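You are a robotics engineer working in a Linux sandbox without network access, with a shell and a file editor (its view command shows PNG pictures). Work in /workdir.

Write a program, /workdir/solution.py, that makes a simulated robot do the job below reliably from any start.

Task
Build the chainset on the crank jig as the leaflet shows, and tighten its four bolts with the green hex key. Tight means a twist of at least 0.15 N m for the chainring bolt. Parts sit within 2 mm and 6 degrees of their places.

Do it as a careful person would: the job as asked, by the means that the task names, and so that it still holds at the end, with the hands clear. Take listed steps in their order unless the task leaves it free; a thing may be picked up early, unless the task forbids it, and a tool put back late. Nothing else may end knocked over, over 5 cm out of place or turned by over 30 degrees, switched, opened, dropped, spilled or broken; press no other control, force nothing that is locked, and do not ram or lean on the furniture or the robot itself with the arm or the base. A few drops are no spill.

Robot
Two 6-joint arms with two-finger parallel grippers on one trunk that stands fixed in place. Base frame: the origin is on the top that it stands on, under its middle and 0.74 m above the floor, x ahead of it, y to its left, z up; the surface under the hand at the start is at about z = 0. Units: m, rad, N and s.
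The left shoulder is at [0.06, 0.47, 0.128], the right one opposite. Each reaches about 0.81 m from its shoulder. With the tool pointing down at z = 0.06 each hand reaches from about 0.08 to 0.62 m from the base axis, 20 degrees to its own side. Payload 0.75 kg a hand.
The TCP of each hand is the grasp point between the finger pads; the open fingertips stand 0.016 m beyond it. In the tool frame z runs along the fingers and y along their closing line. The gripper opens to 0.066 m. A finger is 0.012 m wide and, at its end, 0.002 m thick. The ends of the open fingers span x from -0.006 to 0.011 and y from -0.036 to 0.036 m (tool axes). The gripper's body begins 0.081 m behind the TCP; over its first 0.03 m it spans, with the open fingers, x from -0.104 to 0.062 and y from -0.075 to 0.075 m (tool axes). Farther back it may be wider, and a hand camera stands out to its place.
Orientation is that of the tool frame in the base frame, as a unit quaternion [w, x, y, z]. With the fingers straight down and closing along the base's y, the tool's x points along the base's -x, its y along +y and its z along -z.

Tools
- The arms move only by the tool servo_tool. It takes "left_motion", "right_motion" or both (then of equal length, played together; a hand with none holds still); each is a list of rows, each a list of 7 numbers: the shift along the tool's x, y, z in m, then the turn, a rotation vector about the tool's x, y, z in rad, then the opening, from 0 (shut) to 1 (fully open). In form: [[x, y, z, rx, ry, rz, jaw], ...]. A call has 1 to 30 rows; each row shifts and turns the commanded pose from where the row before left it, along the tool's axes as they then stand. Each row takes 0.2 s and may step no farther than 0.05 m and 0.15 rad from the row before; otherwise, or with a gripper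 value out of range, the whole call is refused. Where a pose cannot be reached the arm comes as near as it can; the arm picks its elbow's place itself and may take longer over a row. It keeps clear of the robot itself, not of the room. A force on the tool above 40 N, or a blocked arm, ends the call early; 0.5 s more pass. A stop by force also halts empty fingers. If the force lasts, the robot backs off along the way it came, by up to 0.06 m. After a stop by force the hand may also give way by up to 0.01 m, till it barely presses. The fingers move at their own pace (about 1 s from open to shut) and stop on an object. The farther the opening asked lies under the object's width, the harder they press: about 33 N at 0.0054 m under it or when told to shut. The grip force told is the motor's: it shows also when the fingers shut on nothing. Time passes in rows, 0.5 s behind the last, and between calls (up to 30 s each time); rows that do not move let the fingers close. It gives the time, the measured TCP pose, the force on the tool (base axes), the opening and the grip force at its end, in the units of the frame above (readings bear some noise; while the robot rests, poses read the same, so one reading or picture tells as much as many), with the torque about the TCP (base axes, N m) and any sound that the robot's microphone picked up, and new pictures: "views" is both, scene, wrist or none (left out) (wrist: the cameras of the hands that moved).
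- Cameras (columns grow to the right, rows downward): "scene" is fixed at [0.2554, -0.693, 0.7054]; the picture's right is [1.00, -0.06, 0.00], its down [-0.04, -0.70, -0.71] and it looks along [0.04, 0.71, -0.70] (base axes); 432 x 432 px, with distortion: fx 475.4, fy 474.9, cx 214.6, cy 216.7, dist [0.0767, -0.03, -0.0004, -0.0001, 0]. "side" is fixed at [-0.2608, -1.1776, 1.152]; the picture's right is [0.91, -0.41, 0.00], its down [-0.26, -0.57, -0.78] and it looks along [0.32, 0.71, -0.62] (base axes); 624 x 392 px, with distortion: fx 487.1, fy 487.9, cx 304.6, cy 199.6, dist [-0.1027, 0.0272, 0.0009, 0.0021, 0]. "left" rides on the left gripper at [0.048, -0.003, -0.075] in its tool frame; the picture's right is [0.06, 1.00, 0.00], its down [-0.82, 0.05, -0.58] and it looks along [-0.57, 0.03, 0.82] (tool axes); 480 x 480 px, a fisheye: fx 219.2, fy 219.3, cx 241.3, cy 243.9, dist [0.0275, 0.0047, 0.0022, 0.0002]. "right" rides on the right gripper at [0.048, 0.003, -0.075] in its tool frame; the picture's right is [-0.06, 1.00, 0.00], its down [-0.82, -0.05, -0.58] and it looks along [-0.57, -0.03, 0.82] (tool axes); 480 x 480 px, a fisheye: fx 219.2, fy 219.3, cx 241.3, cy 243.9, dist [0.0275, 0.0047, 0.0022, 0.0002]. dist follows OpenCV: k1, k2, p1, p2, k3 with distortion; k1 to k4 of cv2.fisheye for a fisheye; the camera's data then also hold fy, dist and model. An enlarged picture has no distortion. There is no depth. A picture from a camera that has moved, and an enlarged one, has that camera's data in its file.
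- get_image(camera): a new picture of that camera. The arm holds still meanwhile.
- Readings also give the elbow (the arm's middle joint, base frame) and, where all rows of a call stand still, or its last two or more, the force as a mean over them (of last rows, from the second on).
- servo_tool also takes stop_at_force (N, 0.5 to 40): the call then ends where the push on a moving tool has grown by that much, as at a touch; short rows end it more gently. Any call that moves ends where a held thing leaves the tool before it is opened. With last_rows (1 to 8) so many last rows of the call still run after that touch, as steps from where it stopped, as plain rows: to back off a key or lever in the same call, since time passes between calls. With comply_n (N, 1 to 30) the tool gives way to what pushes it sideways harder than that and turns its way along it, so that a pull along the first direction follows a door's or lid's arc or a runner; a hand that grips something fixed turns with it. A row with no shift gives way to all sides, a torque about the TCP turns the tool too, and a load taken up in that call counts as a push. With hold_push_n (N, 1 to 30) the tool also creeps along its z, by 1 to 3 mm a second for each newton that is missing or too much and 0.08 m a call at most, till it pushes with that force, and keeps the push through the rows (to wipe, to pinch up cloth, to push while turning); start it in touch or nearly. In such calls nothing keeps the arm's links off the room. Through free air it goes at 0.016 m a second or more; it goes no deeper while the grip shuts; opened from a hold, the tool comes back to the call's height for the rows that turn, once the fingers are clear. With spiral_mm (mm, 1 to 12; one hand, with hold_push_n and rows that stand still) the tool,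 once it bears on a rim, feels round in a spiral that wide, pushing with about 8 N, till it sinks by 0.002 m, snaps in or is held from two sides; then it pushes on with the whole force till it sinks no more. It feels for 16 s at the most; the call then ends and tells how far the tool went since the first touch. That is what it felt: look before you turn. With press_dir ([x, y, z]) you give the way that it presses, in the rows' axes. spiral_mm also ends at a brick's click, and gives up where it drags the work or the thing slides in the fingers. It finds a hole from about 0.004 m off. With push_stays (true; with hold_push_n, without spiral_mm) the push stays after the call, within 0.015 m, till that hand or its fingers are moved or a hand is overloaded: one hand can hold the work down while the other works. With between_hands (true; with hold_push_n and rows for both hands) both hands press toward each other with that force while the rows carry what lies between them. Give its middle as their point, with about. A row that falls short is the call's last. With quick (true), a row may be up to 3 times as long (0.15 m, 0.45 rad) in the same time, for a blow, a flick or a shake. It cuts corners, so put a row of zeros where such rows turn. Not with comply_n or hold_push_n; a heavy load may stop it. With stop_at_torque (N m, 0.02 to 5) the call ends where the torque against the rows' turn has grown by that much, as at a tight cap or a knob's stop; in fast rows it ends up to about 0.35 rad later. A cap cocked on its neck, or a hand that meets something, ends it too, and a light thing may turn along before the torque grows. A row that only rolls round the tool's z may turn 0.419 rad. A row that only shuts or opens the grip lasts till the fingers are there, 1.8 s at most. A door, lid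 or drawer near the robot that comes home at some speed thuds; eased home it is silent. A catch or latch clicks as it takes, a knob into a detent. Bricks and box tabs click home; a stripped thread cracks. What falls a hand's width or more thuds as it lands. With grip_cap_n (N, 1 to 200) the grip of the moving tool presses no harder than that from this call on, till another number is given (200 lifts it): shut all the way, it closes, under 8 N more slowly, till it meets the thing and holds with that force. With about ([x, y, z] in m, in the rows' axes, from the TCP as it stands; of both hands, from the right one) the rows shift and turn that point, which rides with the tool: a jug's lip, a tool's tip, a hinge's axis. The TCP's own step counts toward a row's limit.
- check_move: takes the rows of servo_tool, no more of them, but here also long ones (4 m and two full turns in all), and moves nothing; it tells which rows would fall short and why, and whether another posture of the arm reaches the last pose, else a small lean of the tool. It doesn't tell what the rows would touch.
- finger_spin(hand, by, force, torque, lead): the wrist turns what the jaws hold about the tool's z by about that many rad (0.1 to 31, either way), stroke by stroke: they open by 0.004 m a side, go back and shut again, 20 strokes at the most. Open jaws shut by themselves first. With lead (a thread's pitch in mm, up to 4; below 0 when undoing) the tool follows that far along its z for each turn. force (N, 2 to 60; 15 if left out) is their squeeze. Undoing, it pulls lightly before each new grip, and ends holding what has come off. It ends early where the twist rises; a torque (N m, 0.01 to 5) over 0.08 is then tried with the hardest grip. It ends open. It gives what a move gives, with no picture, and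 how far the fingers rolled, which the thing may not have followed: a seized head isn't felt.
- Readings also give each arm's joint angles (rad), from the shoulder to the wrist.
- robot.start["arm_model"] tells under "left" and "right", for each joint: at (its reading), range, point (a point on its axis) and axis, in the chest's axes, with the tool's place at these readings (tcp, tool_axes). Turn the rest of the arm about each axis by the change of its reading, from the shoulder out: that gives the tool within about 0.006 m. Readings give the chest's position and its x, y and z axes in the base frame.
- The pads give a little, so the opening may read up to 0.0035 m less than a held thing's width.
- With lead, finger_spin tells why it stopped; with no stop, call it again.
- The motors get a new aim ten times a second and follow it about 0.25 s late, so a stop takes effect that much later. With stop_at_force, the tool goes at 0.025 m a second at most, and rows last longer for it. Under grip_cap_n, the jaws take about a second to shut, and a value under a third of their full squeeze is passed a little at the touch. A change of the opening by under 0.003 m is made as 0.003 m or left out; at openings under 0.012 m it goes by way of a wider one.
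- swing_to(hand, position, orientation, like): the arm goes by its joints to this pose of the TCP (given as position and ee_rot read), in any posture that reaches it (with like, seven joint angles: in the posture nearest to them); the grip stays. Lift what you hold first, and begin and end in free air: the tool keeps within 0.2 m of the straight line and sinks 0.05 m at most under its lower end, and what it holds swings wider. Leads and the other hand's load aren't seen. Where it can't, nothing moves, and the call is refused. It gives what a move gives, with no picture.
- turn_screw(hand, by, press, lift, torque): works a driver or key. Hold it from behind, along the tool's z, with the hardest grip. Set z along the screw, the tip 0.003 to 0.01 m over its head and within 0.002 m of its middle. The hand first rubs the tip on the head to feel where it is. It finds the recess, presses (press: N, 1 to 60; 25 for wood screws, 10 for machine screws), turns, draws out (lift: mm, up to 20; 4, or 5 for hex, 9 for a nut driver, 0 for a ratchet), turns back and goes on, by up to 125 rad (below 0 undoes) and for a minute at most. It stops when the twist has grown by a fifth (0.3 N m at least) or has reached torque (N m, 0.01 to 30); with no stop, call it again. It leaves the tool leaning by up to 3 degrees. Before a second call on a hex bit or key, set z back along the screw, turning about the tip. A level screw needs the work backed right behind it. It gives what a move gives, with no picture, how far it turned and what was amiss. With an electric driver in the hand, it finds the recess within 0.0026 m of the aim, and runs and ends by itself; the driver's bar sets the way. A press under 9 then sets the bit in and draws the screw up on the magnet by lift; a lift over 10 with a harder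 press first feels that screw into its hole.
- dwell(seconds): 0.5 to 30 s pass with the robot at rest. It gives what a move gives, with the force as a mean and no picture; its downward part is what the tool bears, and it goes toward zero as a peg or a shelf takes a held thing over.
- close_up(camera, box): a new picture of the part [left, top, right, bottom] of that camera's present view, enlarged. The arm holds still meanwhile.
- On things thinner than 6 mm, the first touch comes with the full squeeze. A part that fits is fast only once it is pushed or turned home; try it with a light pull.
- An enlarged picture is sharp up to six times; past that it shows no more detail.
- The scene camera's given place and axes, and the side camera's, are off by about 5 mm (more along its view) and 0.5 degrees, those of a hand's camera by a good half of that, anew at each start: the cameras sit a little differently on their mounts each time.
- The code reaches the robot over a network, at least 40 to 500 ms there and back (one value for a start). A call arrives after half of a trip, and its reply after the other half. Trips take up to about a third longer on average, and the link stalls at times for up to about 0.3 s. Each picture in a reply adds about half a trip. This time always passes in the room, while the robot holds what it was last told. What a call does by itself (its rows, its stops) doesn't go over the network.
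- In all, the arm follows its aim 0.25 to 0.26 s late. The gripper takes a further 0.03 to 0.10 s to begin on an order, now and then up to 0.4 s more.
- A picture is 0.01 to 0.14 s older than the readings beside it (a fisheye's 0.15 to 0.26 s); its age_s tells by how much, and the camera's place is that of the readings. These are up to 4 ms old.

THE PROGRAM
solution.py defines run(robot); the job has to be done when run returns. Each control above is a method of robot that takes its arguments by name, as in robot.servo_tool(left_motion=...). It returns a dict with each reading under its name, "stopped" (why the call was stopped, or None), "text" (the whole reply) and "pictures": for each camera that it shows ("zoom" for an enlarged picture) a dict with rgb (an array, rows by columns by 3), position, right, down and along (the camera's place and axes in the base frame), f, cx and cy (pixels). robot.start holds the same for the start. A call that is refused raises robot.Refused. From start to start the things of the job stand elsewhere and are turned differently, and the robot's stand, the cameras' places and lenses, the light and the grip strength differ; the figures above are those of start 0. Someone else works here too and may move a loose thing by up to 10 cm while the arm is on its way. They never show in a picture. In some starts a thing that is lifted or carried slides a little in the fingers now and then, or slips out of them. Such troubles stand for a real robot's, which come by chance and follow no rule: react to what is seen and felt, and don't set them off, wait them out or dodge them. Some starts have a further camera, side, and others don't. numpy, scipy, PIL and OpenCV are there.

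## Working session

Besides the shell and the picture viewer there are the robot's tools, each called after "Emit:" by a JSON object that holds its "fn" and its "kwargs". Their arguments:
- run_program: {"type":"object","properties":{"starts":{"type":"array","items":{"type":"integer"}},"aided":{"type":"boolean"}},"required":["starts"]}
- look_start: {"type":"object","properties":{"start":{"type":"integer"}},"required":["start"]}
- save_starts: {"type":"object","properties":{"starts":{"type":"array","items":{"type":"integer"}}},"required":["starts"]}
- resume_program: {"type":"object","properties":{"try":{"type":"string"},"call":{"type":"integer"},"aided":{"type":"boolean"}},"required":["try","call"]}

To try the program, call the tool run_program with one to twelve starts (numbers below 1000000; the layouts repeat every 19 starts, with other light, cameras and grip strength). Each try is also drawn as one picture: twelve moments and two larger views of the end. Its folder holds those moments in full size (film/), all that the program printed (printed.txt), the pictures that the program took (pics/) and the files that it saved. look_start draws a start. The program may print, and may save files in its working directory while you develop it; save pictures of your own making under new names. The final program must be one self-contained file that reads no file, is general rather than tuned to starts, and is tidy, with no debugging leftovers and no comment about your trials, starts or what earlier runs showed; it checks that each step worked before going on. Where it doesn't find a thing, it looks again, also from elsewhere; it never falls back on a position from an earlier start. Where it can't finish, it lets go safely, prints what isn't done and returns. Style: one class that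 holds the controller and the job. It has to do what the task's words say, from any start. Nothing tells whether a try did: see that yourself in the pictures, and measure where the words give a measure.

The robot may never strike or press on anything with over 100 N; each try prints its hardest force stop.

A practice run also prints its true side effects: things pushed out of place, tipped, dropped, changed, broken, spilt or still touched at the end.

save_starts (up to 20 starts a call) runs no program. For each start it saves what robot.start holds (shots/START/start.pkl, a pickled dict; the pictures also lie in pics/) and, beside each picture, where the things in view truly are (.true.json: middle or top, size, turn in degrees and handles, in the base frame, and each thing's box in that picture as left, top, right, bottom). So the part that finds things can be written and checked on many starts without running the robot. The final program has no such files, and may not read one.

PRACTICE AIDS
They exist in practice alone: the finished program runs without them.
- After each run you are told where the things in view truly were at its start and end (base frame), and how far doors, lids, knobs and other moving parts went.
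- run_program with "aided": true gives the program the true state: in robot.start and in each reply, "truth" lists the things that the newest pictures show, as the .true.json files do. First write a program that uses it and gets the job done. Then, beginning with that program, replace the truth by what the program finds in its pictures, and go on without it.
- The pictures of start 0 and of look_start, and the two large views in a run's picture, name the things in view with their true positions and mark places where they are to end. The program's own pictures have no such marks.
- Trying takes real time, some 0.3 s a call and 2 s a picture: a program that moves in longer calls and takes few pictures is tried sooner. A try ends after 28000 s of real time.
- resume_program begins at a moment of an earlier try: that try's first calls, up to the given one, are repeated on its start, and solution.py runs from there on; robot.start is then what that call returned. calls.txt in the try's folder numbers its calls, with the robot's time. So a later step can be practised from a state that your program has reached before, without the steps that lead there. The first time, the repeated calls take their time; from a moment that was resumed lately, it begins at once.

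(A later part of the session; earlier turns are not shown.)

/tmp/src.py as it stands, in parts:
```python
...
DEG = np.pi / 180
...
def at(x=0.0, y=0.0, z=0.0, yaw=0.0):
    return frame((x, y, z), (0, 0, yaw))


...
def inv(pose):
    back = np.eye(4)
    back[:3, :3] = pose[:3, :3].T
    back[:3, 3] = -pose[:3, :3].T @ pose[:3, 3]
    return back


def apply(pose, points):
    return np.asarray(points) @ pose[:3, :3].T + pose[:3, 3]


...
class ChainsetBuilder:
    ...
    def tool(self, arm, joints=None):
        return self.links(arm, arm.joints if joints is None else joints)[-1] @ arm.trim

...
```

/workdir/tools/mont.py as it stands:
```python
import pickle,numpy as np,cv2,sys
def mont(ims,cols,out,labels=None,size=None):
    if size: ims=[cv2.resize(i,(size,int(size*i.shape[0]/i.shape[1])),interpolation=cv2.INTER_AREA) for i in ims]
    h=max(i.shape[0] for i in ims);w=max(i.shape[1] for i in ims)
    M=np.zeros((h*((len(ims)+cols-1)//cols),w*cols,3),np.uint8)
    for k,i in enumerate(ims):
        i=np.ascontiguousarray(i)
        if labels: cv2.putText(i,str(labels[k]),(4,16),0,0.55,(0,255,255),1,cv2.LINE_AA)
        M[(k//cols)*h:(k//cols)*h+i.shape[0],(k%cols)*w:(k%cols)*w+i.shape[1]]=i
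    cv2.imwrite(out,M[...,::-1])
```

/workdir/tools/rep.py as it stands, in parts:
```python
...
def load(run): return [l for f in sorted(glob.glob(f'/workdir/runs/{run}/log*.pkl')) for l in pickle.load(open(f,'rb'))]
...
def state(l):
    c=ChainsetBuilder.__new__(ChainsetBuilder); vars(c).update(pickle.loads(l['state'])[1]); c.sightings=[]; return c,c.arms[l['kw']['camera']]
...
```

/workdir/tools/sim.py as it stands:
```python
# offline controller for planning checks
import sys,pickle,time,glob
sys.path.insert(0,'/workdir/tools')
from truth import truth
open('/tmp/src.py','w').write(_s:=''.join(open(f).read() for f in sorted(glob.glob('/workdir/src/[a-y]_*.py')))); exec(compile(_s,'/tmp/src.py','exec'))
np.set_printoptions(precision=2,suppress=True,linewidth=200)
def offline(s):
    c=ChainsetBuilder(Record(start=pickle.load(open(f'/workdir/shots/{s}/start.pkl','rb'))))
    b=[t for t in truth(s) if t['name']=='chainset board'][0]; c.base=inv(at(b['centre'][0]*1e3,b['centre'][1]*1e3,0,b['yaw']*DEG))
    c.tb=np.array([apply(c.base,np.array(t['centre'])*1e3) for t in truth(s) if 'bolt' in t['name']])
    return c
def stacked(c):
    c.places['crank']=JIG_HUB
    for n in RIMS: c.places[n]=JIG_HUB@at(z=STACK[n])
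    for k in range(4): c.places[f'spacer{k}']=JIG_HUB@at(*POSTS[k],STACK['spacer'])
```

View /workdir/runs/022_start0/film.png

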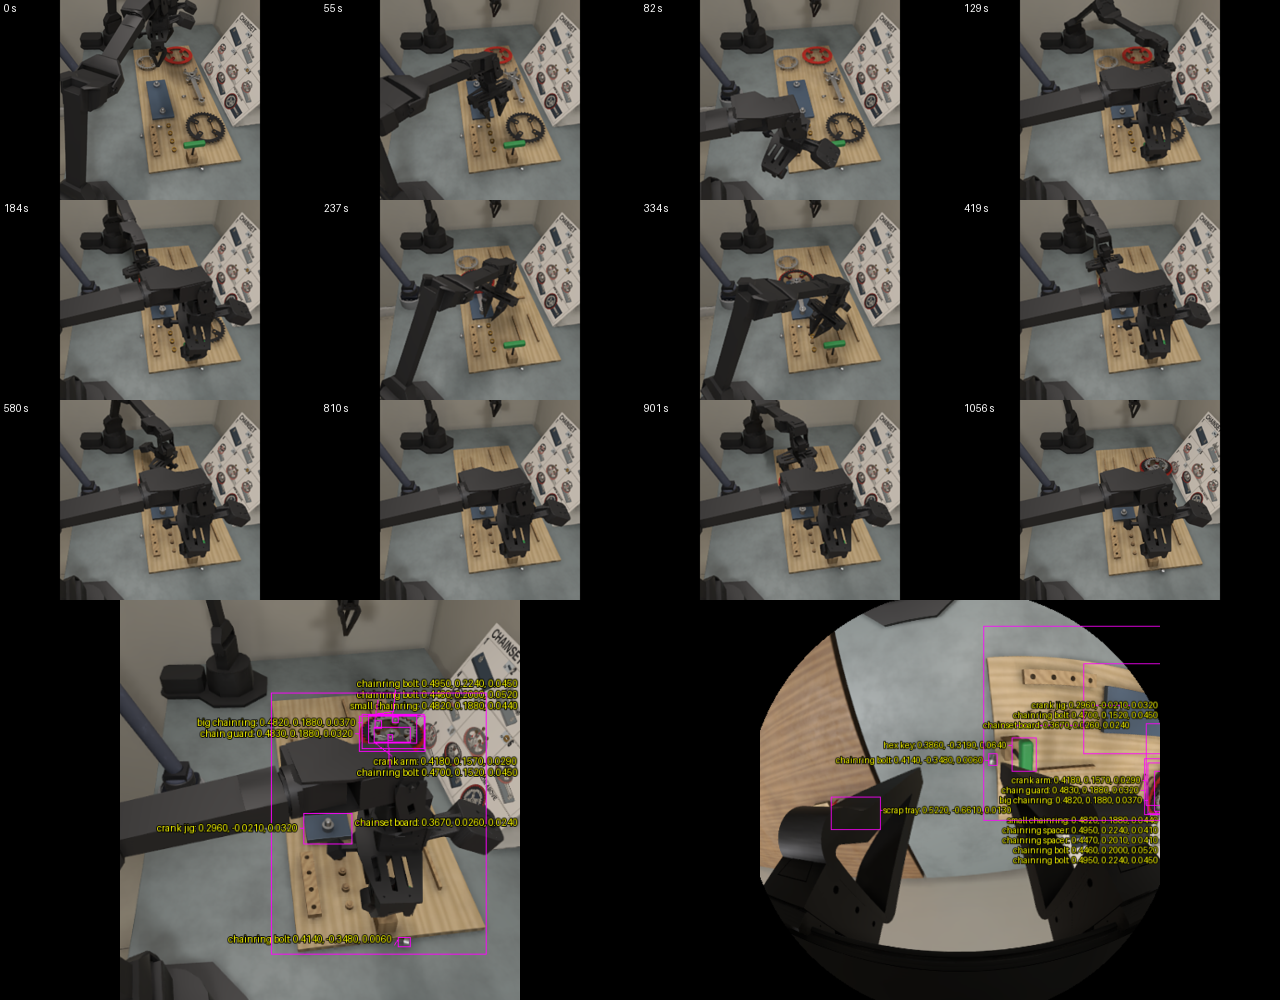

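```bash
cd /workdir && sed -n 900,1020p runs/022_start0/trace.txt | grep -v "take_bearings" | sed 's/  */ /g; s/(cpu [0-9.]*)//' | cut -c1-190
```

```text
[492 832s] grip bolt3 [ 2.25 8.99 14. 76.29 -66.26 62.52]
[492 832s] check_load right <131.6 -2.1 18.5 y40 t90.0> -> <131.8 -2.1 28.9 y40 t91.4> 
[492 832s] =approach place(0.30 <131.6 -2.1 18.5 y40 t90.0> drop 0)
[495 836s] sink right 2 [ 1.1 -0.86 1.39] F (1.50 1.40 -1.00)
[495 836s] >let_go right
[496 837s] jaw right 33.00 -> 33.20 F 0.20
[498 840s] jaw right 46 -> 46.20 F 0.20
[498 840s] =start_bolt False
[498 840s] >start_bolt bolt3
[498 840s] plan bolt3 ((<-8.1 -101.9 69.0 y0 t0.0> 0) ..36) 4 -> pick(right bolt3 cost 0.17 w13 gap5.0 tool<148.3 9.9 30.7 y-140 t165.0>) 
[498 840s] >take pick(right bolt3 cost 0.17 w13 gap5.0 tool<148.3 9.9 30.7 y-140 t165.0>)
[499 845s] travel right <148.3 9.9 72.7 y-140 t165.0> -> None 
[500 845s] ~match 500 measure bolt3 score 0.25 n 226 strain 0.90 [-0.2 0.22 0.12 -0.17 0.11 2.81]
[500 845s] measure right pic500 bolt3 <131.8 -4.0 14.8 y50 t71.0> (0.40 0.40 0.20 0.02 0.02 0.06) -> (<132.0 -4.1 15.0 y53 t71.2> 0.25) 
[500 845s] identify right pic500 bolt3 [141.27 4.06 20.21] 7.50 -> (<132.0 -4.1 15.0 y53 t71.2> 0.47) 
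[500 845s] MISHAP bolt3 has moved in take
[500 845s] >recover
[503 849s] >start_bolt bolt3
[503 849s] plan bolt3 ((<-8.1 -101.9 69.0 y0 t0.0> 0) ..36) 4 -> pick(right bolt3 cost 0.07 w13 gap5.0 tool<142.0 9.0 30.0 y-127 t180.0>) 
[503 849s] >take pick(right bolt3 cost 0.07 w13 gap5.0 tool<142.0 9.0 30.0 y-127 t180.0>)
[504 851s] travel right <142.0 9.0 72.0 y-127 t180.0> -> None 
[505 851s] ~match 505 measure bolt3 score 0.17 n 131 strain 1.17 [-0.2 0.47 -0.52 0.67 -0.11 2. ]
[505 851s] measure right pic505 bolt3 <130.9 -5.4 18.5 y50 t90.0> (0.40 0.40 0.20 0.02 0.02 0.06) -> (<131.0 -5.2 17.9 y52 t89.4> 0.17) 
[505 851s] identify right pic505 bolt3 [138.32 4.17 18.5 ] 7.50 -> (<131.0 -5.2 17.9 y52 t89.4> 0.38) 
[507 853s] ~match 507 measure bolt3 score 0.28 n 145 strain 2.28 [-0.19 0.49 -1.58 0.24 -0.4 2.04]
[507 853s] measure right pic507 bolt3 <132.4 -3.5 14.8 y50 t71.0> (0.40 0.40 0.20 0.02 0.02 0.06) -> (<132.5 -3.2 13.1 y52 t70.6> 0.28) 
[507 853s] identify right pic507 bolt3 [137.74 3.5 17.98] 1.75 -> (<132.5 -3.2 13.1 y52 t70.6> 0.39) 
[509 856s] settle right True 1 [-0.86 1.7 11.3 ]
[510 857s] sink right 1 [ 0.73 -0.27 0.35] F (0.10 -0.70 1.00)
[511 859s] jaw right 0 -> 11.80 F 32.80
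[513 861s] ~match 513 measure_grip bolt3 score 0.50 n 137 strain 0.87 [-0.17 0.03 -0.41 -0.82 -0.39 0.72]
[513 861s] ~match 513 measure_grip bolt3 score 0.50 n 138 strain 0.25 [-0.18 0.02 -0.4 -0.4 -0.37 0.91]
[513 861s] grip bolt3 [ 16.45 0.24 15.24 0.13 -109.82 1.27]
[513 861s] check_load right <132.2 -3.1 40.3 y52 t70.4> -> <132.1 -2.8 40.6 y51 t70.1> 
[513 861s] =start_bolt False
[513 861s] >start_bolt bolt3
[513 861s] >fit_on right ((<-8.1 -101.9 69.0 y0 t0.0> 0) ..36)
[513 861s] >approach right ((<-8.1 -101.9 69.0 y0 t0.0> 0) ..36) (0) 16
[514 867s] travel right <-3.9 -109.5 105.6 y119 t109.8> -> None 
[515 867s] ~match 515 measure_grip bolt3 score 0.33 n 127 strain 1.57 [-0.53 -0.36 0.98 -0.18 -1.93 1.13]
[515 867s] ~match 515 measure_grip bolt3 score 0.55 n 189 strain 1.96 [-3.48 -0.16 4.45 0.32 -9.16 -0.59]
[515 867s] grip bolt3 [ 12.37 -0.07 21.76 -0.33 -118.98 0.59]
[515 867s] check_load right <-8.1 -101.9 71.0 y120 t0.0> -> <-9.9 -98.8 84.9 y120 t9.8> 
[517 870s] ~match 517 measure_grip bolt3 score 0.53 n 191 strain 1.14 [-0.62 0.02 1.12 0.26 -0.18 -0.51]
[517 870s] ~match 517 measure_grip bolt3 score 0.54 n 191 strain 0.43 [-0.73 0.01 1.36 0.21 -0.25 -0.54]
[517 870s] grip bolt3 [ 11.72 -0.18 22.92 -0.7 -119.16 0. ]
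[517 870s] check_load right <-8.1 -101.9 71.0 y120 t0.0> -> <-9.7 -102.0 85.5 y120 t0.3> 
[517 870s] =approach place(-0.89 <-8.1 -101.9 69.0 y120 t0.0> drop 0)
[519 875s] travel left <-99.0 -13.0 117.3 y-68 t119.8> -> None 
[519 875s] stand_by left True [-106.26 131.16 124.1 ]
[520 875s] ~match 520 measure_grip bolt3 score 0.46 n 190 strain 1.19 [-0.33 -0.11 0.59 -0.67 -0.27 1.31]
[520 875s] ~match 520 measure_grip bolt3 score 0.46 n 190 strain 0.42 [-0.36 -0.14 0.65 -0.72 -0.29 1.46]
[520 875s] grip bolt3 [ 11.34 0.03 23.54 0.25 -119.43 1.5 ]
[521 875s] ~match 521 watch_load bolt3 score 0.66 n 140 strain 4.60 [ 5.93 -0.26 -7.9 0.28 9.77 0.15]
[521 875s] check_load right <-8.1 -101.9 71.0 y120 t0.0> -> <-5.2 -109.6 74.2 y120 t9.8> 
[521 875s] >thread right <-8.1 -101.9 71.0 y120 t0.0> 1.00 0.01
[524 879s] settle right True 3 [-0.12 0.02 3.1 ]
[526 882s] sink right 2 [0.08 0.73 3.15] F (-1.20 -3.50 4.70)
[527 882s] ~match 527 measure_grip bolt3 score 0.39 n 90 strain 1.54 [ 1.02 0.1 -1.02 -0.03 -2.17 -0.09]
[527 882s] ~match 527 measure_grip bolt3 score 0.41 n 65 strain 1.11 [-1.32 0.16 2.56 0.12 -4.86 -2.09]
[527 882s] grip bolt3 [ 14.3 -0.1 19.58 -1.31 -114.55 -0.25]
[528 882s] ~match 528 watch_load bolt3 score 0.42 n 186 strain 1.92 [-2.55 0.66 -0.16 -0.15 1.86 0.67]
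[528 882s] check_load right <-8.1 -101.9 71.0 y120 t0.0> True -> <-9.0 -100.6 69.4 y122 t2.5> 
[528 882s] =thread True
[529 885s] >let_go right
[530 886s] jaw right 27.80 -> 27.90 F 0.00
[532 889s] jaw right 46 -> 45.90 F 0.00
[533 889s] ~match 533 measure bolt3 score 0.33 n 181 strain 3.75 [ 0.04 -0.6 -0.78 -3.76 -1.75 0.06]
[533 889s] measure right pic533 bolt3 <-8.1 -101.9 69.0 y120 t0.0> (0.60 0.60 2 0.02 0.02 0.01) -> (<-7.8 -103.2 68.2 y120 t4.1> 0.33) 
[533 889s] check_seat right bolt3 <-8.1 -101.9 69.0 y120 t0.0> -> False 
[533 889s] =fit_on True
[533 889s] =start_bolt False
[533 889s] >start_bolt bolt3
[534 896s] travel right <431.0 -66.4 238.9 y-96 t179.8> -> None 
[535 901s] travel left <29.0 -87.1 150.5 y-162 t174.3> -> None 
[535 901s] hover [ -8.13 -101.87 80. ] 230 -> left 
[536 901s] ~match 536 measure bolt3 score 0.75 n 129 strain 3.45 [-0.26 -0.39 -5.54 -2.12 -0.63 0.03]
[536 901s] measure left pic536 bolt3 <-8.1 -101.9 69.0 y0 t0.0> (0.60 0.60 2 0.02 0.02 0.01) -> (<-8.3 -102.7 63.5 y0 t2.2> 0.75) 
[536 901s] check_seat left bolt3 <-8.1 -101.9 69.0 y0 t0.0> -> False 
[536 901s] =start_bolt False
[536 901s] >start_bolt bolt3
[536 901s] plan bolt3 ((<-8.1 -101.9 69.0 y0 t0.0> 0) ..36) 4 -> pick(left bolt3 cost 0.00 w13 gap5.0 tool<-5.3 -101.3 88.0 y-165 t180.0>) 
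[536 901s] >take pick(left bolt3 cost 0.00 w13 gap5.0 tool<-5.3 -101.3 88.0 y-165 t180.0>)
[537 904s] travel left <-5.3 -101.3 130.0 y-165 t180.0> -> None 
[538 904s] ~match 538 measure bolt3 score 0.38 n 198 strain 4.77 [ 0.36 -0.26 0.4 1.48 -4.75 0.39]
[538 904s] measure left pic538 bolt3 <-8.2 -101.2 90.0 y0 t180.0> (0.40 0.40 0.20 0.02 0.02 0.06) -> (<-8.8 -101.8 90.4 y0 t175.0> 0.38) 
[538 904s] identify left pic538 bolt3 [ -8.39 -102.26 74.46] 7.50 -> (<-8.8 -101.8 90.4 y0 t175.0> 0.46) 
[540 907s] ~match 540 measure bolt3 score 0.35 n 181 strain 2.39 [-0.78 -0.01 0.1 1.08 -0.4 3.26]
[540 907s] measure left pic540 bolt3 <-5.9 -100.9 90.0 y0 t180.0> (0.40 0.40 0.20 0.02 0.02 0.06) -> (<-6.8 -101.1 90.1 y3 t178.8> 0.35) 
[540 907s] identify left pic540 bolt3 [ -7.88 -101.47 79.4 ] 1.75 -> (<-6.8 -101.1 90.1 y3 t178.8> 0.41) 
[542 910s] settle left True 1 [1.22 0.56 9.04]
[544 913s] sink left 2 [1.25 0.14 0.74] F (0.00 -0.20 1.10)
[545 914s] jaw left 0 -> 11.50 F 32.40
[547 916s] ~match 547 measure_grip bolt3 score 0.38 n 181 strain 4.61 [ 1.22 0.09 -4.69 -0.26 -5.04 -0.5 ]
[547 916s] ~match 547 measure_grip bolt3 score 0.34 n 186 strain 2.21 [ -0.77 0.15 1.08 -0.91 -10.79 -7.13]
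[547 916s] ~match 547 measure_grip bolt3 score 0.41 n 172 strain 1.91 [ 1.6 -0.05 -5.38 1.09 -6.5 3.46]
[547 916s] grip bolt3 [ 2.71 -0.17 -8.08 -1.41 12.81 -4.77]
[547 916s] check_load left <-7.7 -101.3 107.7 y-156 t179.3> -> <-5.7 -100.7 113.0 y-160 t166.9> 
[547 916s] =start_bolt False
[547 916s] >start_bolt bolt3
[547 916s] >lay_down left ((<-148.4 22.9 18.5 y40 t90.0> 0.22) ..312)
[548 921s] travel left <-76.0 63.2 43.1 y-141 t180.0> -> None 
[549 923s] HALT servo_tool stopped in row 8 (left hand): the force on the tool passed its limit at 45 N (the readings are from after the stop); the commanded pose is now the measured one pla
[549 923s] MISHAP the left arm did not finish a move in lay_down
[549 923s] >recover
```

```bash
cd /workdir && python3 tools/ov.py 022_start0 500 505 507 513 515 520 521 527 528 533 536 538; python3 - <<'EOF'
exec(open('/workdir/tools/rep.py').read())
L=load('022_start0')
l=[l for l in L if l['kind']=='close_up' and l['n']==520][0]
print(l['r'].keys()); print([t for t in l['r']['truth'] if 'bolt' in t['name']][:2]); print([t['name'] for t in l['r']['truth']])
l=[l for l in L if l['kind']=='servo_tool' and l['n']==519][0]; print(l['r'].keys()); print(l['r']['text'][:1500])
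EOF
```

```text
dict_keys(['stopped', 'text', '3.84 times; it has an f, cx and cy of its own', 'truth'])
[{'name': 'chainring bolt', 'centre': [0.25, 0.029, 0.083], 'size': [0.013, 0.013, 0.018], 'yaw': -98.0, 'tilt': 11, 'foot_top_z': [0.072, 0.094]}, {'name': 'chainring bolt', 'centre': [0.251, 0.086, 0.071], 'size': [0.013, 0.013, 0.018], 'yaw': -71.0, 'tilt': 0, 'foot_top_z': [0.062, 0.08]}]
['crank arm', 'chain guard', 'big chainring', 'small chainring', 'chainring spacer', 'chainring spacer', 'chainring spacer', 'chainring spacer', 'chainring bolt', 'chainring bolt', 'chainring bolt', 'chainring bolt', 'crank jig', 'chainset board', 'chainset leaflet', 'hex key']
dict_keys(['stopped', 'text', 'clock', 'left_position', 'left_ee_rot', 'left_contact_force', 'left_mean force', 'left_moment', 'left_opening', 'left_grip_force', 'left_joint angles', 'left_elbow', 'right_position', 'right_ee_rot', 'right_contact_force', 'right_mean force', 'right_moment', 'right_opening', 'right_grip_force', 'right_joint angles', 'right_elbow', "left joints allow a turn about the tool's z of", 'chest position', 'chest axes', 'truth'])
clock: 875.2
left_position: [0.3357, 0.1296, 0.1139]
left_ee_rot: [-0.471, -0.22, 0.844, -0.13]
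left_contact_force: [-4.8, 3.0, -1.1]
left_mean force: [-4.33, 2.36, -0.01]
left_moment: [0.01, -0.11, 0.07]
left_opening: 0.0301
left_grip_force: 0.1
left_joint angles: [0.543, 0.607, 0.0, 1.384, 0.859, 1.735, 0.93]
left_elbow: [0.248, 0.356, 0.34]
right_position: [0.2577, 0.0094, 0.0896]
right_ee_rot: [0.466, -0.219, 0.844, 0.15]
right_contact_force: [-0.3, 0.5, 1.5]
right_mean force: [0.06, 0.1, 1.58]
right_moment: [-0.01, 0.0, 0.0]
right_opening: 0.0118
right_grip_force: 32.7
right_joint angles: [1.433, 0.365, 0.0, 1.908, -1.506, 0.712, 2.094]
right_elbow: [0.0819, -0.3089, 0.387]
left joints allow a turn about the tool's z of: [3.84, -2.094]
chest position: [0.0001, -0.0, 0.128]
chest axes: [[1.0, 0.0, 0.0], [0.0, 1.0, 0.0], [0.0, 0.0, 1.0]]
```

View /workdir/pics/ov.png

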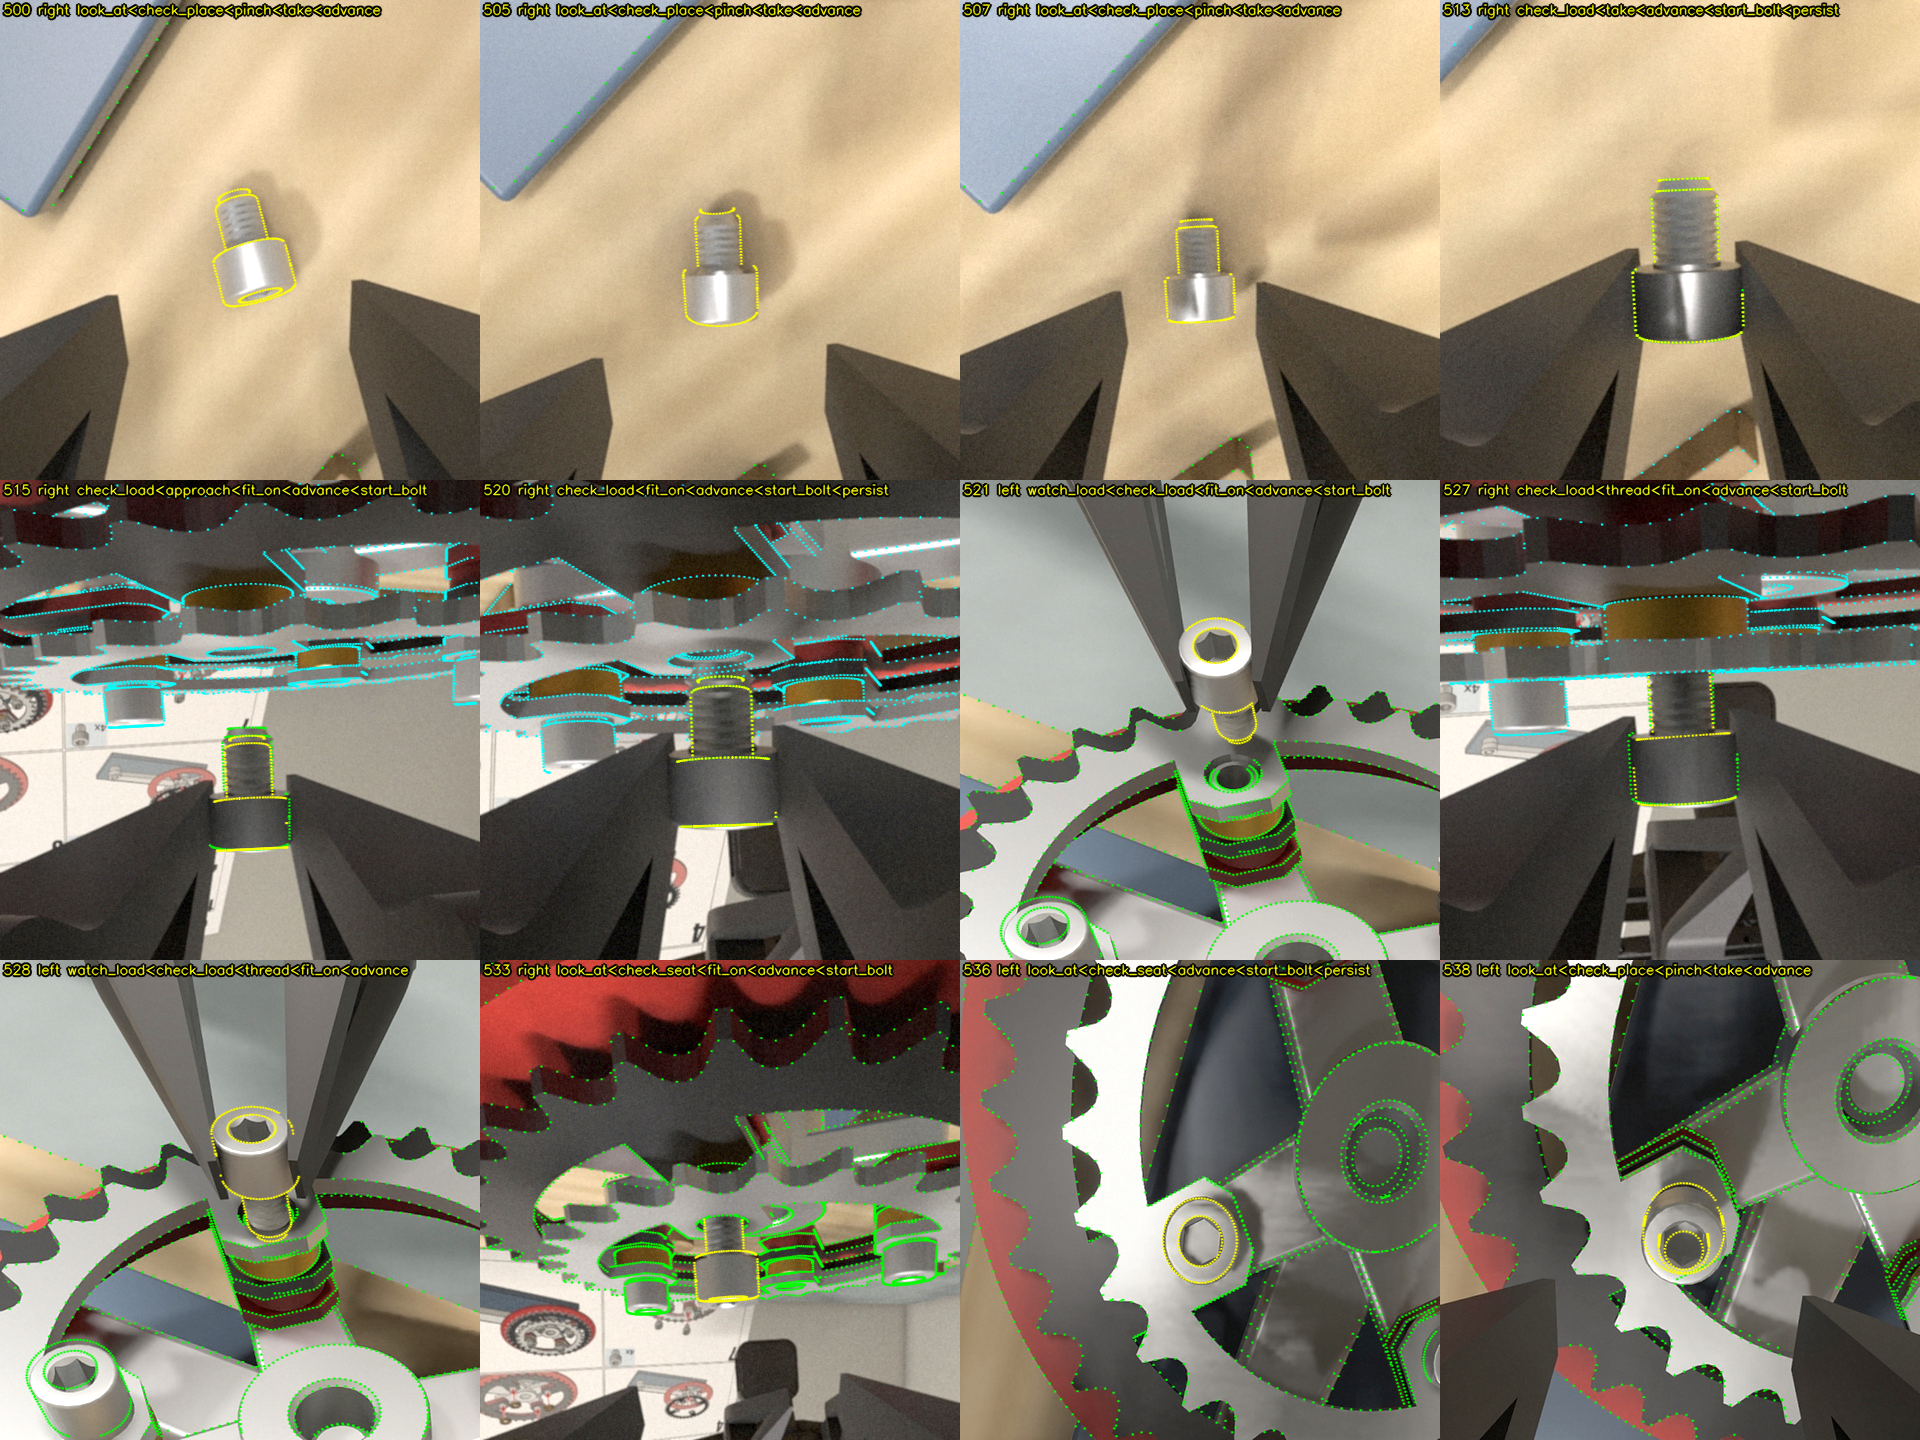

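```bash
cd /workdir && cat > tools/tr.sh <<'EOF'
#!/bin/sh
# tr.sh RUN from to [exclude-regex]: trace between call numbers
awk -v a=$2 -v b=$3 '{n=substr($1,2)+0; if (n>=a && n<=b) print}' /workdir/runs/$1/trace.txt | grep -v "take_bearings\|~match [0-9]* measure \|${4:-@@@@}" | sed 's/  */ /g; s/(cpu [0-9.]*)//; s/ -> None//; s/ [0-9]*s\]/]/' | cut -c1-170
EOF
chmod +x tools/tr.sh; cat >> tools/rep.py <<'EOF'
def true_of(l,word):
    T=l['r'].get('truth') or []; b=[t for t in T if t['name']=='chainset board']
    if b: true_of.B=inv(at(b[0]['centre'][0]*1e3,b[0]['centre'][1]*1e3,0,b[0]['yaw']*DEG)); true_of.y=b[0]['yaw']
    return [(apply(true_of.B,np.array(t['centre'])*1e3),(t['yaw']-true_of.y+180)%360-180,t.get('tilt')) for t in T if word in t['name']]
EOF
cat > tools/tt.py <<'EOF'
# tt.py RUN word from to: true places (board frame) when they change
exec(open('/workdir/tools/rep.py').read())
L=load(sys.argv[1]); seen=set()
for l in L:
    if l['kind']=='close_up':
        T=true_of(l,sys.argv[2])
        if int(sys.argv[3])<=l['n']<=int(sys.argv[4]):
            new=['(%.0f %.0f %.0f y%.0f t%s)'%(*p,y,t) for p,y,t in T]; out=[x for x in new if x not in seen]; seen|=set(new)
            if out: print(l['n'],*out)
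EOF
tools/tr.sh 022_start6 205 230; python3 tools/tt.py 022_start6 spacer 200 400; tools/tr.sh 022_start6 312 340 "measure\|identify"
```

```text
[205] measure right pic205 spacer1 <-61.9 -101.9 64.0 y90 t0.0> (0.60 0.60 2 0.02 0.02 0.01) -> (<-62.3 -102.0 64.3 y90 t0.8> 0.93) 
[205] check_seat right spacer1 <-61.9 -101.9 64.0 y90 t0.0> -> True 
[205] =fit_on True
[205] CHECKPOINT 10 fitting spacer2
[205] plan spacer2 ((<-8.1 -48.1 64.0 y0 t0.0> 0) ..36) inf -> pick(right spacer2 cost 0.00 w16 gap5.0 tool<262.0 -53.4 33.3 y-60 t150.0>) 
[205] >take pick(right spacer2 cost 0.00 w16 gap5.0 tool<262.0 -53.4 33.3 y-60 t150.0>)
[207] travel right <262.0 -53.4 75.3 y-60 t150.0> 
[208] measure right pic208 spacer2 <267.0 -62.0 20.0 y0 t0.0> [3. 3. 0.5 0.01 0.01 0.06] -> (<267.0 -62.0 19.9 y-1 t0.4> 0.91) 
[210] measure right pic210 spacer2 <267.0 -62.0 19.9 y-1 t0.4> [0.7 0.7 0.3 0.01 0.01 0.02] -> (<267.0 -62.0 19.9 y-1 t0.7> 0.87) 
[213] settle right True 2 [-1.32 1.97 7.56]
[217] sink right 4 [1.08 1.76 2.16] F (-1.30 -0.20 -2.20)
[218] jaw right 0 -> 0.00 F 25.80
[218] MISHAP the fingers missed spacer2 in take
[218] >recover
[221] jaw right 13 -> 13.00 F 0.00
[222] plan spacer2 ((<-8.1 -48.1 64.0 y0 t0.0> 0) ..36) inf -> pick(right spacer2 cost 0.00 w16 gap5.0 tool<262.0 -53.4 33.2 y-60 t150.0>) 
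[222] >take pick(right spacer2 cost 0.00 w16 gap5.0 tool<262.0 -53.4 33.2 y-60 t150.0>)
[223] travel right <262.0 -53.4 75.2 y-60 t150.0> 
[224] measure right pic224 spacer2 <267.0 -62.0 19.9 y-1 t0.7> [3. 3. 0.5 0.01 0.01 0.06] -> (<268.5 -61.5 21.9 y-2 t1.0> 0.24) 
[224] MISHAP spacer2 is no longer where it was in take
[224] >recover
[227] >search (spacer2) [267.01 -62.02 22.38] 50
[228] travel right <243.1 -29.6 199.9 y-54 t174.3> 
[228] hover [264. -64. 22.7] 280 0 -> right 
[230] measure right pic230 spacer2 <283.7 10.5 20.2 y170 t90.0> (0.40 0.40 0.20 0.02 0.02 0.06) -> (<284.1 10.5 20.2 y172 t90.8> 0.06) 
[230] identify right pic230 spacer2 [294.43 14.97 17. ] 10 -> (<284.1 10.5 20.2 y172 t90.8> 0.06) 
200 (-61 -48 67 y145 t0) (-62 -101 71 y134 t2) (267 -62 23 y0 t0) (303 -62 23 y0 t0)
205 (-62 -48 67 y145 t0) (-62 -101 67 y134 t0)
224 (273 -60 20 y0 t56)
[313] travel right <640.7 -328.8 60.8 y-90 t150.0> 
[319] settle right True 2 [5.13 3.83 9.31]
[323] sink right 4 [ 3.25 -0.72 4.11] F (-0.80 0.20 0.80)
[324] jaw right 0 -> 0.00 F 25.70
[324] MISHAP the fingers missed spacer2 in take
[324] >recover
[327] jaw right 13 -> 13.00 F 0.00
[328] plan spacer2 ((<-8.1 -48.1 64.0 y0 t0.0> 0) ..36) inf -> pick(right spacer2 cost 0.03 w16 gap5.0 tool<641.7 -327.6 18.0 y-90 t150.0>) 
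[328] >take pick(right spacer2 cost 0.03 w16 gap5.0 tool<641.7 -327.6 18.0 y-90 t150.0>)
[329] travel right <641.7 -327.6 60.0 y-90 t150.0> 
[336] settle right True 3 [ 6.86 4.94 11.44]
[337] MISHAP the right arm did not finish a move in sink
[337] >recover
[340] plan spacer2 ((<-8.1 -48.1 64.0 y0 t0.0> 0) ..36) inf -> pick(right spacer2 cost 0.03 w16 gap5.0 tool<643.1 -327.5 18.3 y-88 t150.0>) 
[340] >take pick(right spacer2 cost 0.03 w16 gap5.0 tool<643.1 -327.5 18.3 y-88 t150.0>)
```

```bash
cd /workdir; python3 tools/ov.py 022_start6 210 224 229r 312; tools/tr.sh 022_start6 300 313; grep -h "sink" runs/022_start*/trace.txt | awk '{print $5}' | sort | uniq -c; python3 - <<'EOF'
exec(open('/workdir/tools/rep.py').read())
L=load('022_start6')
c,arm=state([l for l in L if l['kind']=='close_up' and l['n']==210][0])
for l in L:
    if l['kind']=='steer' and 210<l['n']<219: print(l['n'],l['by'],'goal',c.tool(arm,l['goal'])[:3,3],'got',c.tool(arm,l['q'])[:3,3],'dq',(l['q']-l['q0'])*1e3,'aim-q',(l['aim']-l['q'])*1e3)
    if l['kind']=='servo_tool' and 210<l['n']<220: print('   ',l['n'],l['r']['right_contact_force'],l['r']['right_opening'])
EOF
```

```text
[300] measure left pic300 spacer2 <-85.2 -12.3 65.2 y130 t90.0> (0.40 0.40 0.20 0.02 0.02 0.06) -> (<-85.0 -12.5 65.2 y127 t86.5> 0.30) 
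[300] identify left pic300 spacer2 [-93.9 -25.23 65.41] 12 -> (<-85.0 -12.5 65.2 y127 t86.5> 0.30) 
[301] travel left <-344.9 50.2 219.5 y-96 t179.9> 
[302] travel right <477.3 -220.5 199.9 y-132 t174.3> 
[302] hover [ 448. -248. 0.] 280 1 -> right 
[304] measure right pic304 spacer2 <623.7 -334.9 8.2 y70 t90.0> (0.40 0.40 0.20 0.02 0.02 0.06) -> (<623.5 -335.2 8.7 y65 t89.8> 0.49) 
[304] identify right pic304 spacer2 [ 625.74 -322.13 5. ] 10 -> (<623.5 -335.2 8.7 y65 t89.8> 0.49) 
[305] measure right pic305 spacer2 <625.8 -283.3 8.2 y170 t90.0> (0.40 0.40 0.20 0.02 0.02 0.06) -> (<627.0 -280.4 8.1 y167 t87.9> 0.18) 
[305] identify right pic305 spacer2 [ 625.74 -285.31 5. ] 10 -> (<627.0 -280.4 8.1 y167 t87.9> 0.18) 
[306] measure right pic306 spacer2 <625.4 -202.0 8.2 y170 t90.0> (0.40 0.40 0.20 0.02 0.02 0.06) -> (<626.1 -204.3 9.8 y170 t87.4> 0.17) 
[306] identify right pic306 spacer2 [ 625.74 -217.54 5. ] 10 -> (<626.1 -204.3 9.8 y170 t87.4> 0.17) 
[307] measure right pic307 spacer2 <625.8 -168.2 8.2 y170 t90.0> (0.40 0.40 0.20 0.02 0.02 0.06) -> (<626.6 -167.6 9.4 y168 t87.1> 0.16) 
[307] identify right pic307 spacer2 [ 625.74 -182.18 5. ] 10 -> (<626.6 -167.6 9.4 y168 t87.1> 0.16) 
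[308] measure right pic308 spacer2 <626.2 -115.5 8.2 y170 t90.0> (0.40 0.40 0.20 0.02 0.02 0.06) -> (<626.8 -115.9 9.1 y169 t87.4> 0.14) 
[308] identify right pic308 spacer2 [ 625.74 -120.31 5. ] 10 -> (<626.8 -115.9 9.1 y169 t87.4> 0.14) 
[309] measure right pic309 spacer2 <627.0 -79.3 8.2 y170 t90.0> (0.40 0.40 0.20 0.02 0.02 0.06) -> (<627.1 -78.4 8.9 y168 t88.6> 0.12) 
[309] identify right pic309 spacer2 [625.74 -90.85 5. ] 10 -> (<627.1 -78.4 8.9 y168 t88.6> 0.12) 
[310] travel right <648.6 -365.2 109.9 y132 t174.3> 
[310] hover [ 624.61 -332.96 8.73] 190 1 -> right 
[311] measure right pic311 spacer2 <640.9 -341.2 8.2 y90 t90.0> (0.40 0.40 0.20 0.02 0.02 0.06) -> (<640.8 -341.3 8.1 y90 t92.7> 0.72) 
[311] identify right pic311 spacer2 [ 624.61 -332.96 8.73] 12 -> (<640.8 -341.3 8.1 y90 t92.7> 0.72) 
[311] plan spacer2 ((<-8.1 -48.1 64.0 y0 t0.0> 0) ..36) inf -> pick(right spacer2 cost 0.03 w16 gap5.0 tool<640.7 -328.8 18.8 y-90 t150.0>) 
[311] >take pick(right spacer2 cost 0.03 w16 gap5.0 tool<640.7 -328.8 18.8 y-90 t150.0>)
[313] travel right <640.7 -328.8 60.8 y-90 t150.0> 
      6 0
    103 1
     64 2
      1 3
     22 4
      1 right
    211 [-1.1, -0.1, 1.9] 0.0268
211 slide goal [262.19 -53.31  42.23] got [262.93 -52.48  39.41] dq [ -1.33  12.32   1.62   5.73 -12.54  -0.26] aim-q [  4.77 -25.44  -2.21  -9.11  -0.42  13.98]
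    212 [3.4, 2.6, -0.1] 0.0268
212 settle goal [260.9  -51.49  42.5 ] got [261.71 -51.91  43.97] dq [ -0.65 -30.26  22.01   4.47 -31.13   1.7 ] aim-q [  7.52 -51.69 -13.8  -11.01   6.89  12.07]
    213 [-3.4, -2.7, -0.1] 0.0268
213 settle goal [261.   -51.68  42.32] got [260.99 -51.55  41.02] dq [ 1.4  10.26 -5.14 -0.56  0.12 -2.3 ] aim-q [  9.1  -19.49 -21.59 -14.49   7.07  11.21]
    214 [-2.6, -2.3, -0.4] 0.0268
214 sink goal [262.11 -53.1   33.25] got [262.89 -53.25  31.51] dq [ 1.17 25.58  0.06 -4.9   0.38  0.39] aim-q [  5.63 -21.49 -15.4  -10.15   6.8    8.52]
    215 [0.6, 0.8, -2.0] 0.0268
215 sink goal [262.5  -52.71  34.09] got [262.93 -51.76  35.31] dq [-0.44 -9.96 -0.78 -3.7  -0.08 -2.22] aim-q [  7.25 -56.27 -14.56 -11.35   7.26  11.12]
    216 [-4.3, -2.1, 0.1] 0.0268
216 sink goal [263.4  -52.41  32.19] got [263.85 -52.78  30.66] dq [ 0.54 12.24  0.59 -1.79 -0.07 -0.01] aim-q [  6.26 -20.65 -15.93 -13.26   7.26   8.91]
    217 [-1.3, -0.2, -2.2] 0.0268
217 sink goal [263.26 -51.96  34.52] got [263.27 -51.55  35.39] dq [-0.38 -9.05 -4.78 -0.5   6.06  0.14] aim-q [  7.19 -60.62 -10.56 -14.55   1.13   8.76]
    218 [-0.4, 0.0, -0.9] 0.0
    219 [0.8, 0.1, -0.6] 0.0Traceback (most recent call last):
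  File "/workdir/tools/ov.py", line 20, in <module>
    ims=[show(L,int(n.rstrip('r')),sc,n.endswith('r')) for n in ns]
         ~~~~^^^^^^^^^^^^^^^^^^^^^^^^^^^^^^^^^^^^^^^^^
  File "/workdir/tools/ov.py", line 10, in show
    l=[l for l in L if l['kind']=='close_up' and l['n']==n][0]; v=pic_view(l); side=l['kw']['camera']
      ~~~~~~~~~~~~~~~~~~~~~~~~~~~~~~~~~~~~~~~~~~~~~~~~~~~~~^^^
IndexError: list index out of range
```

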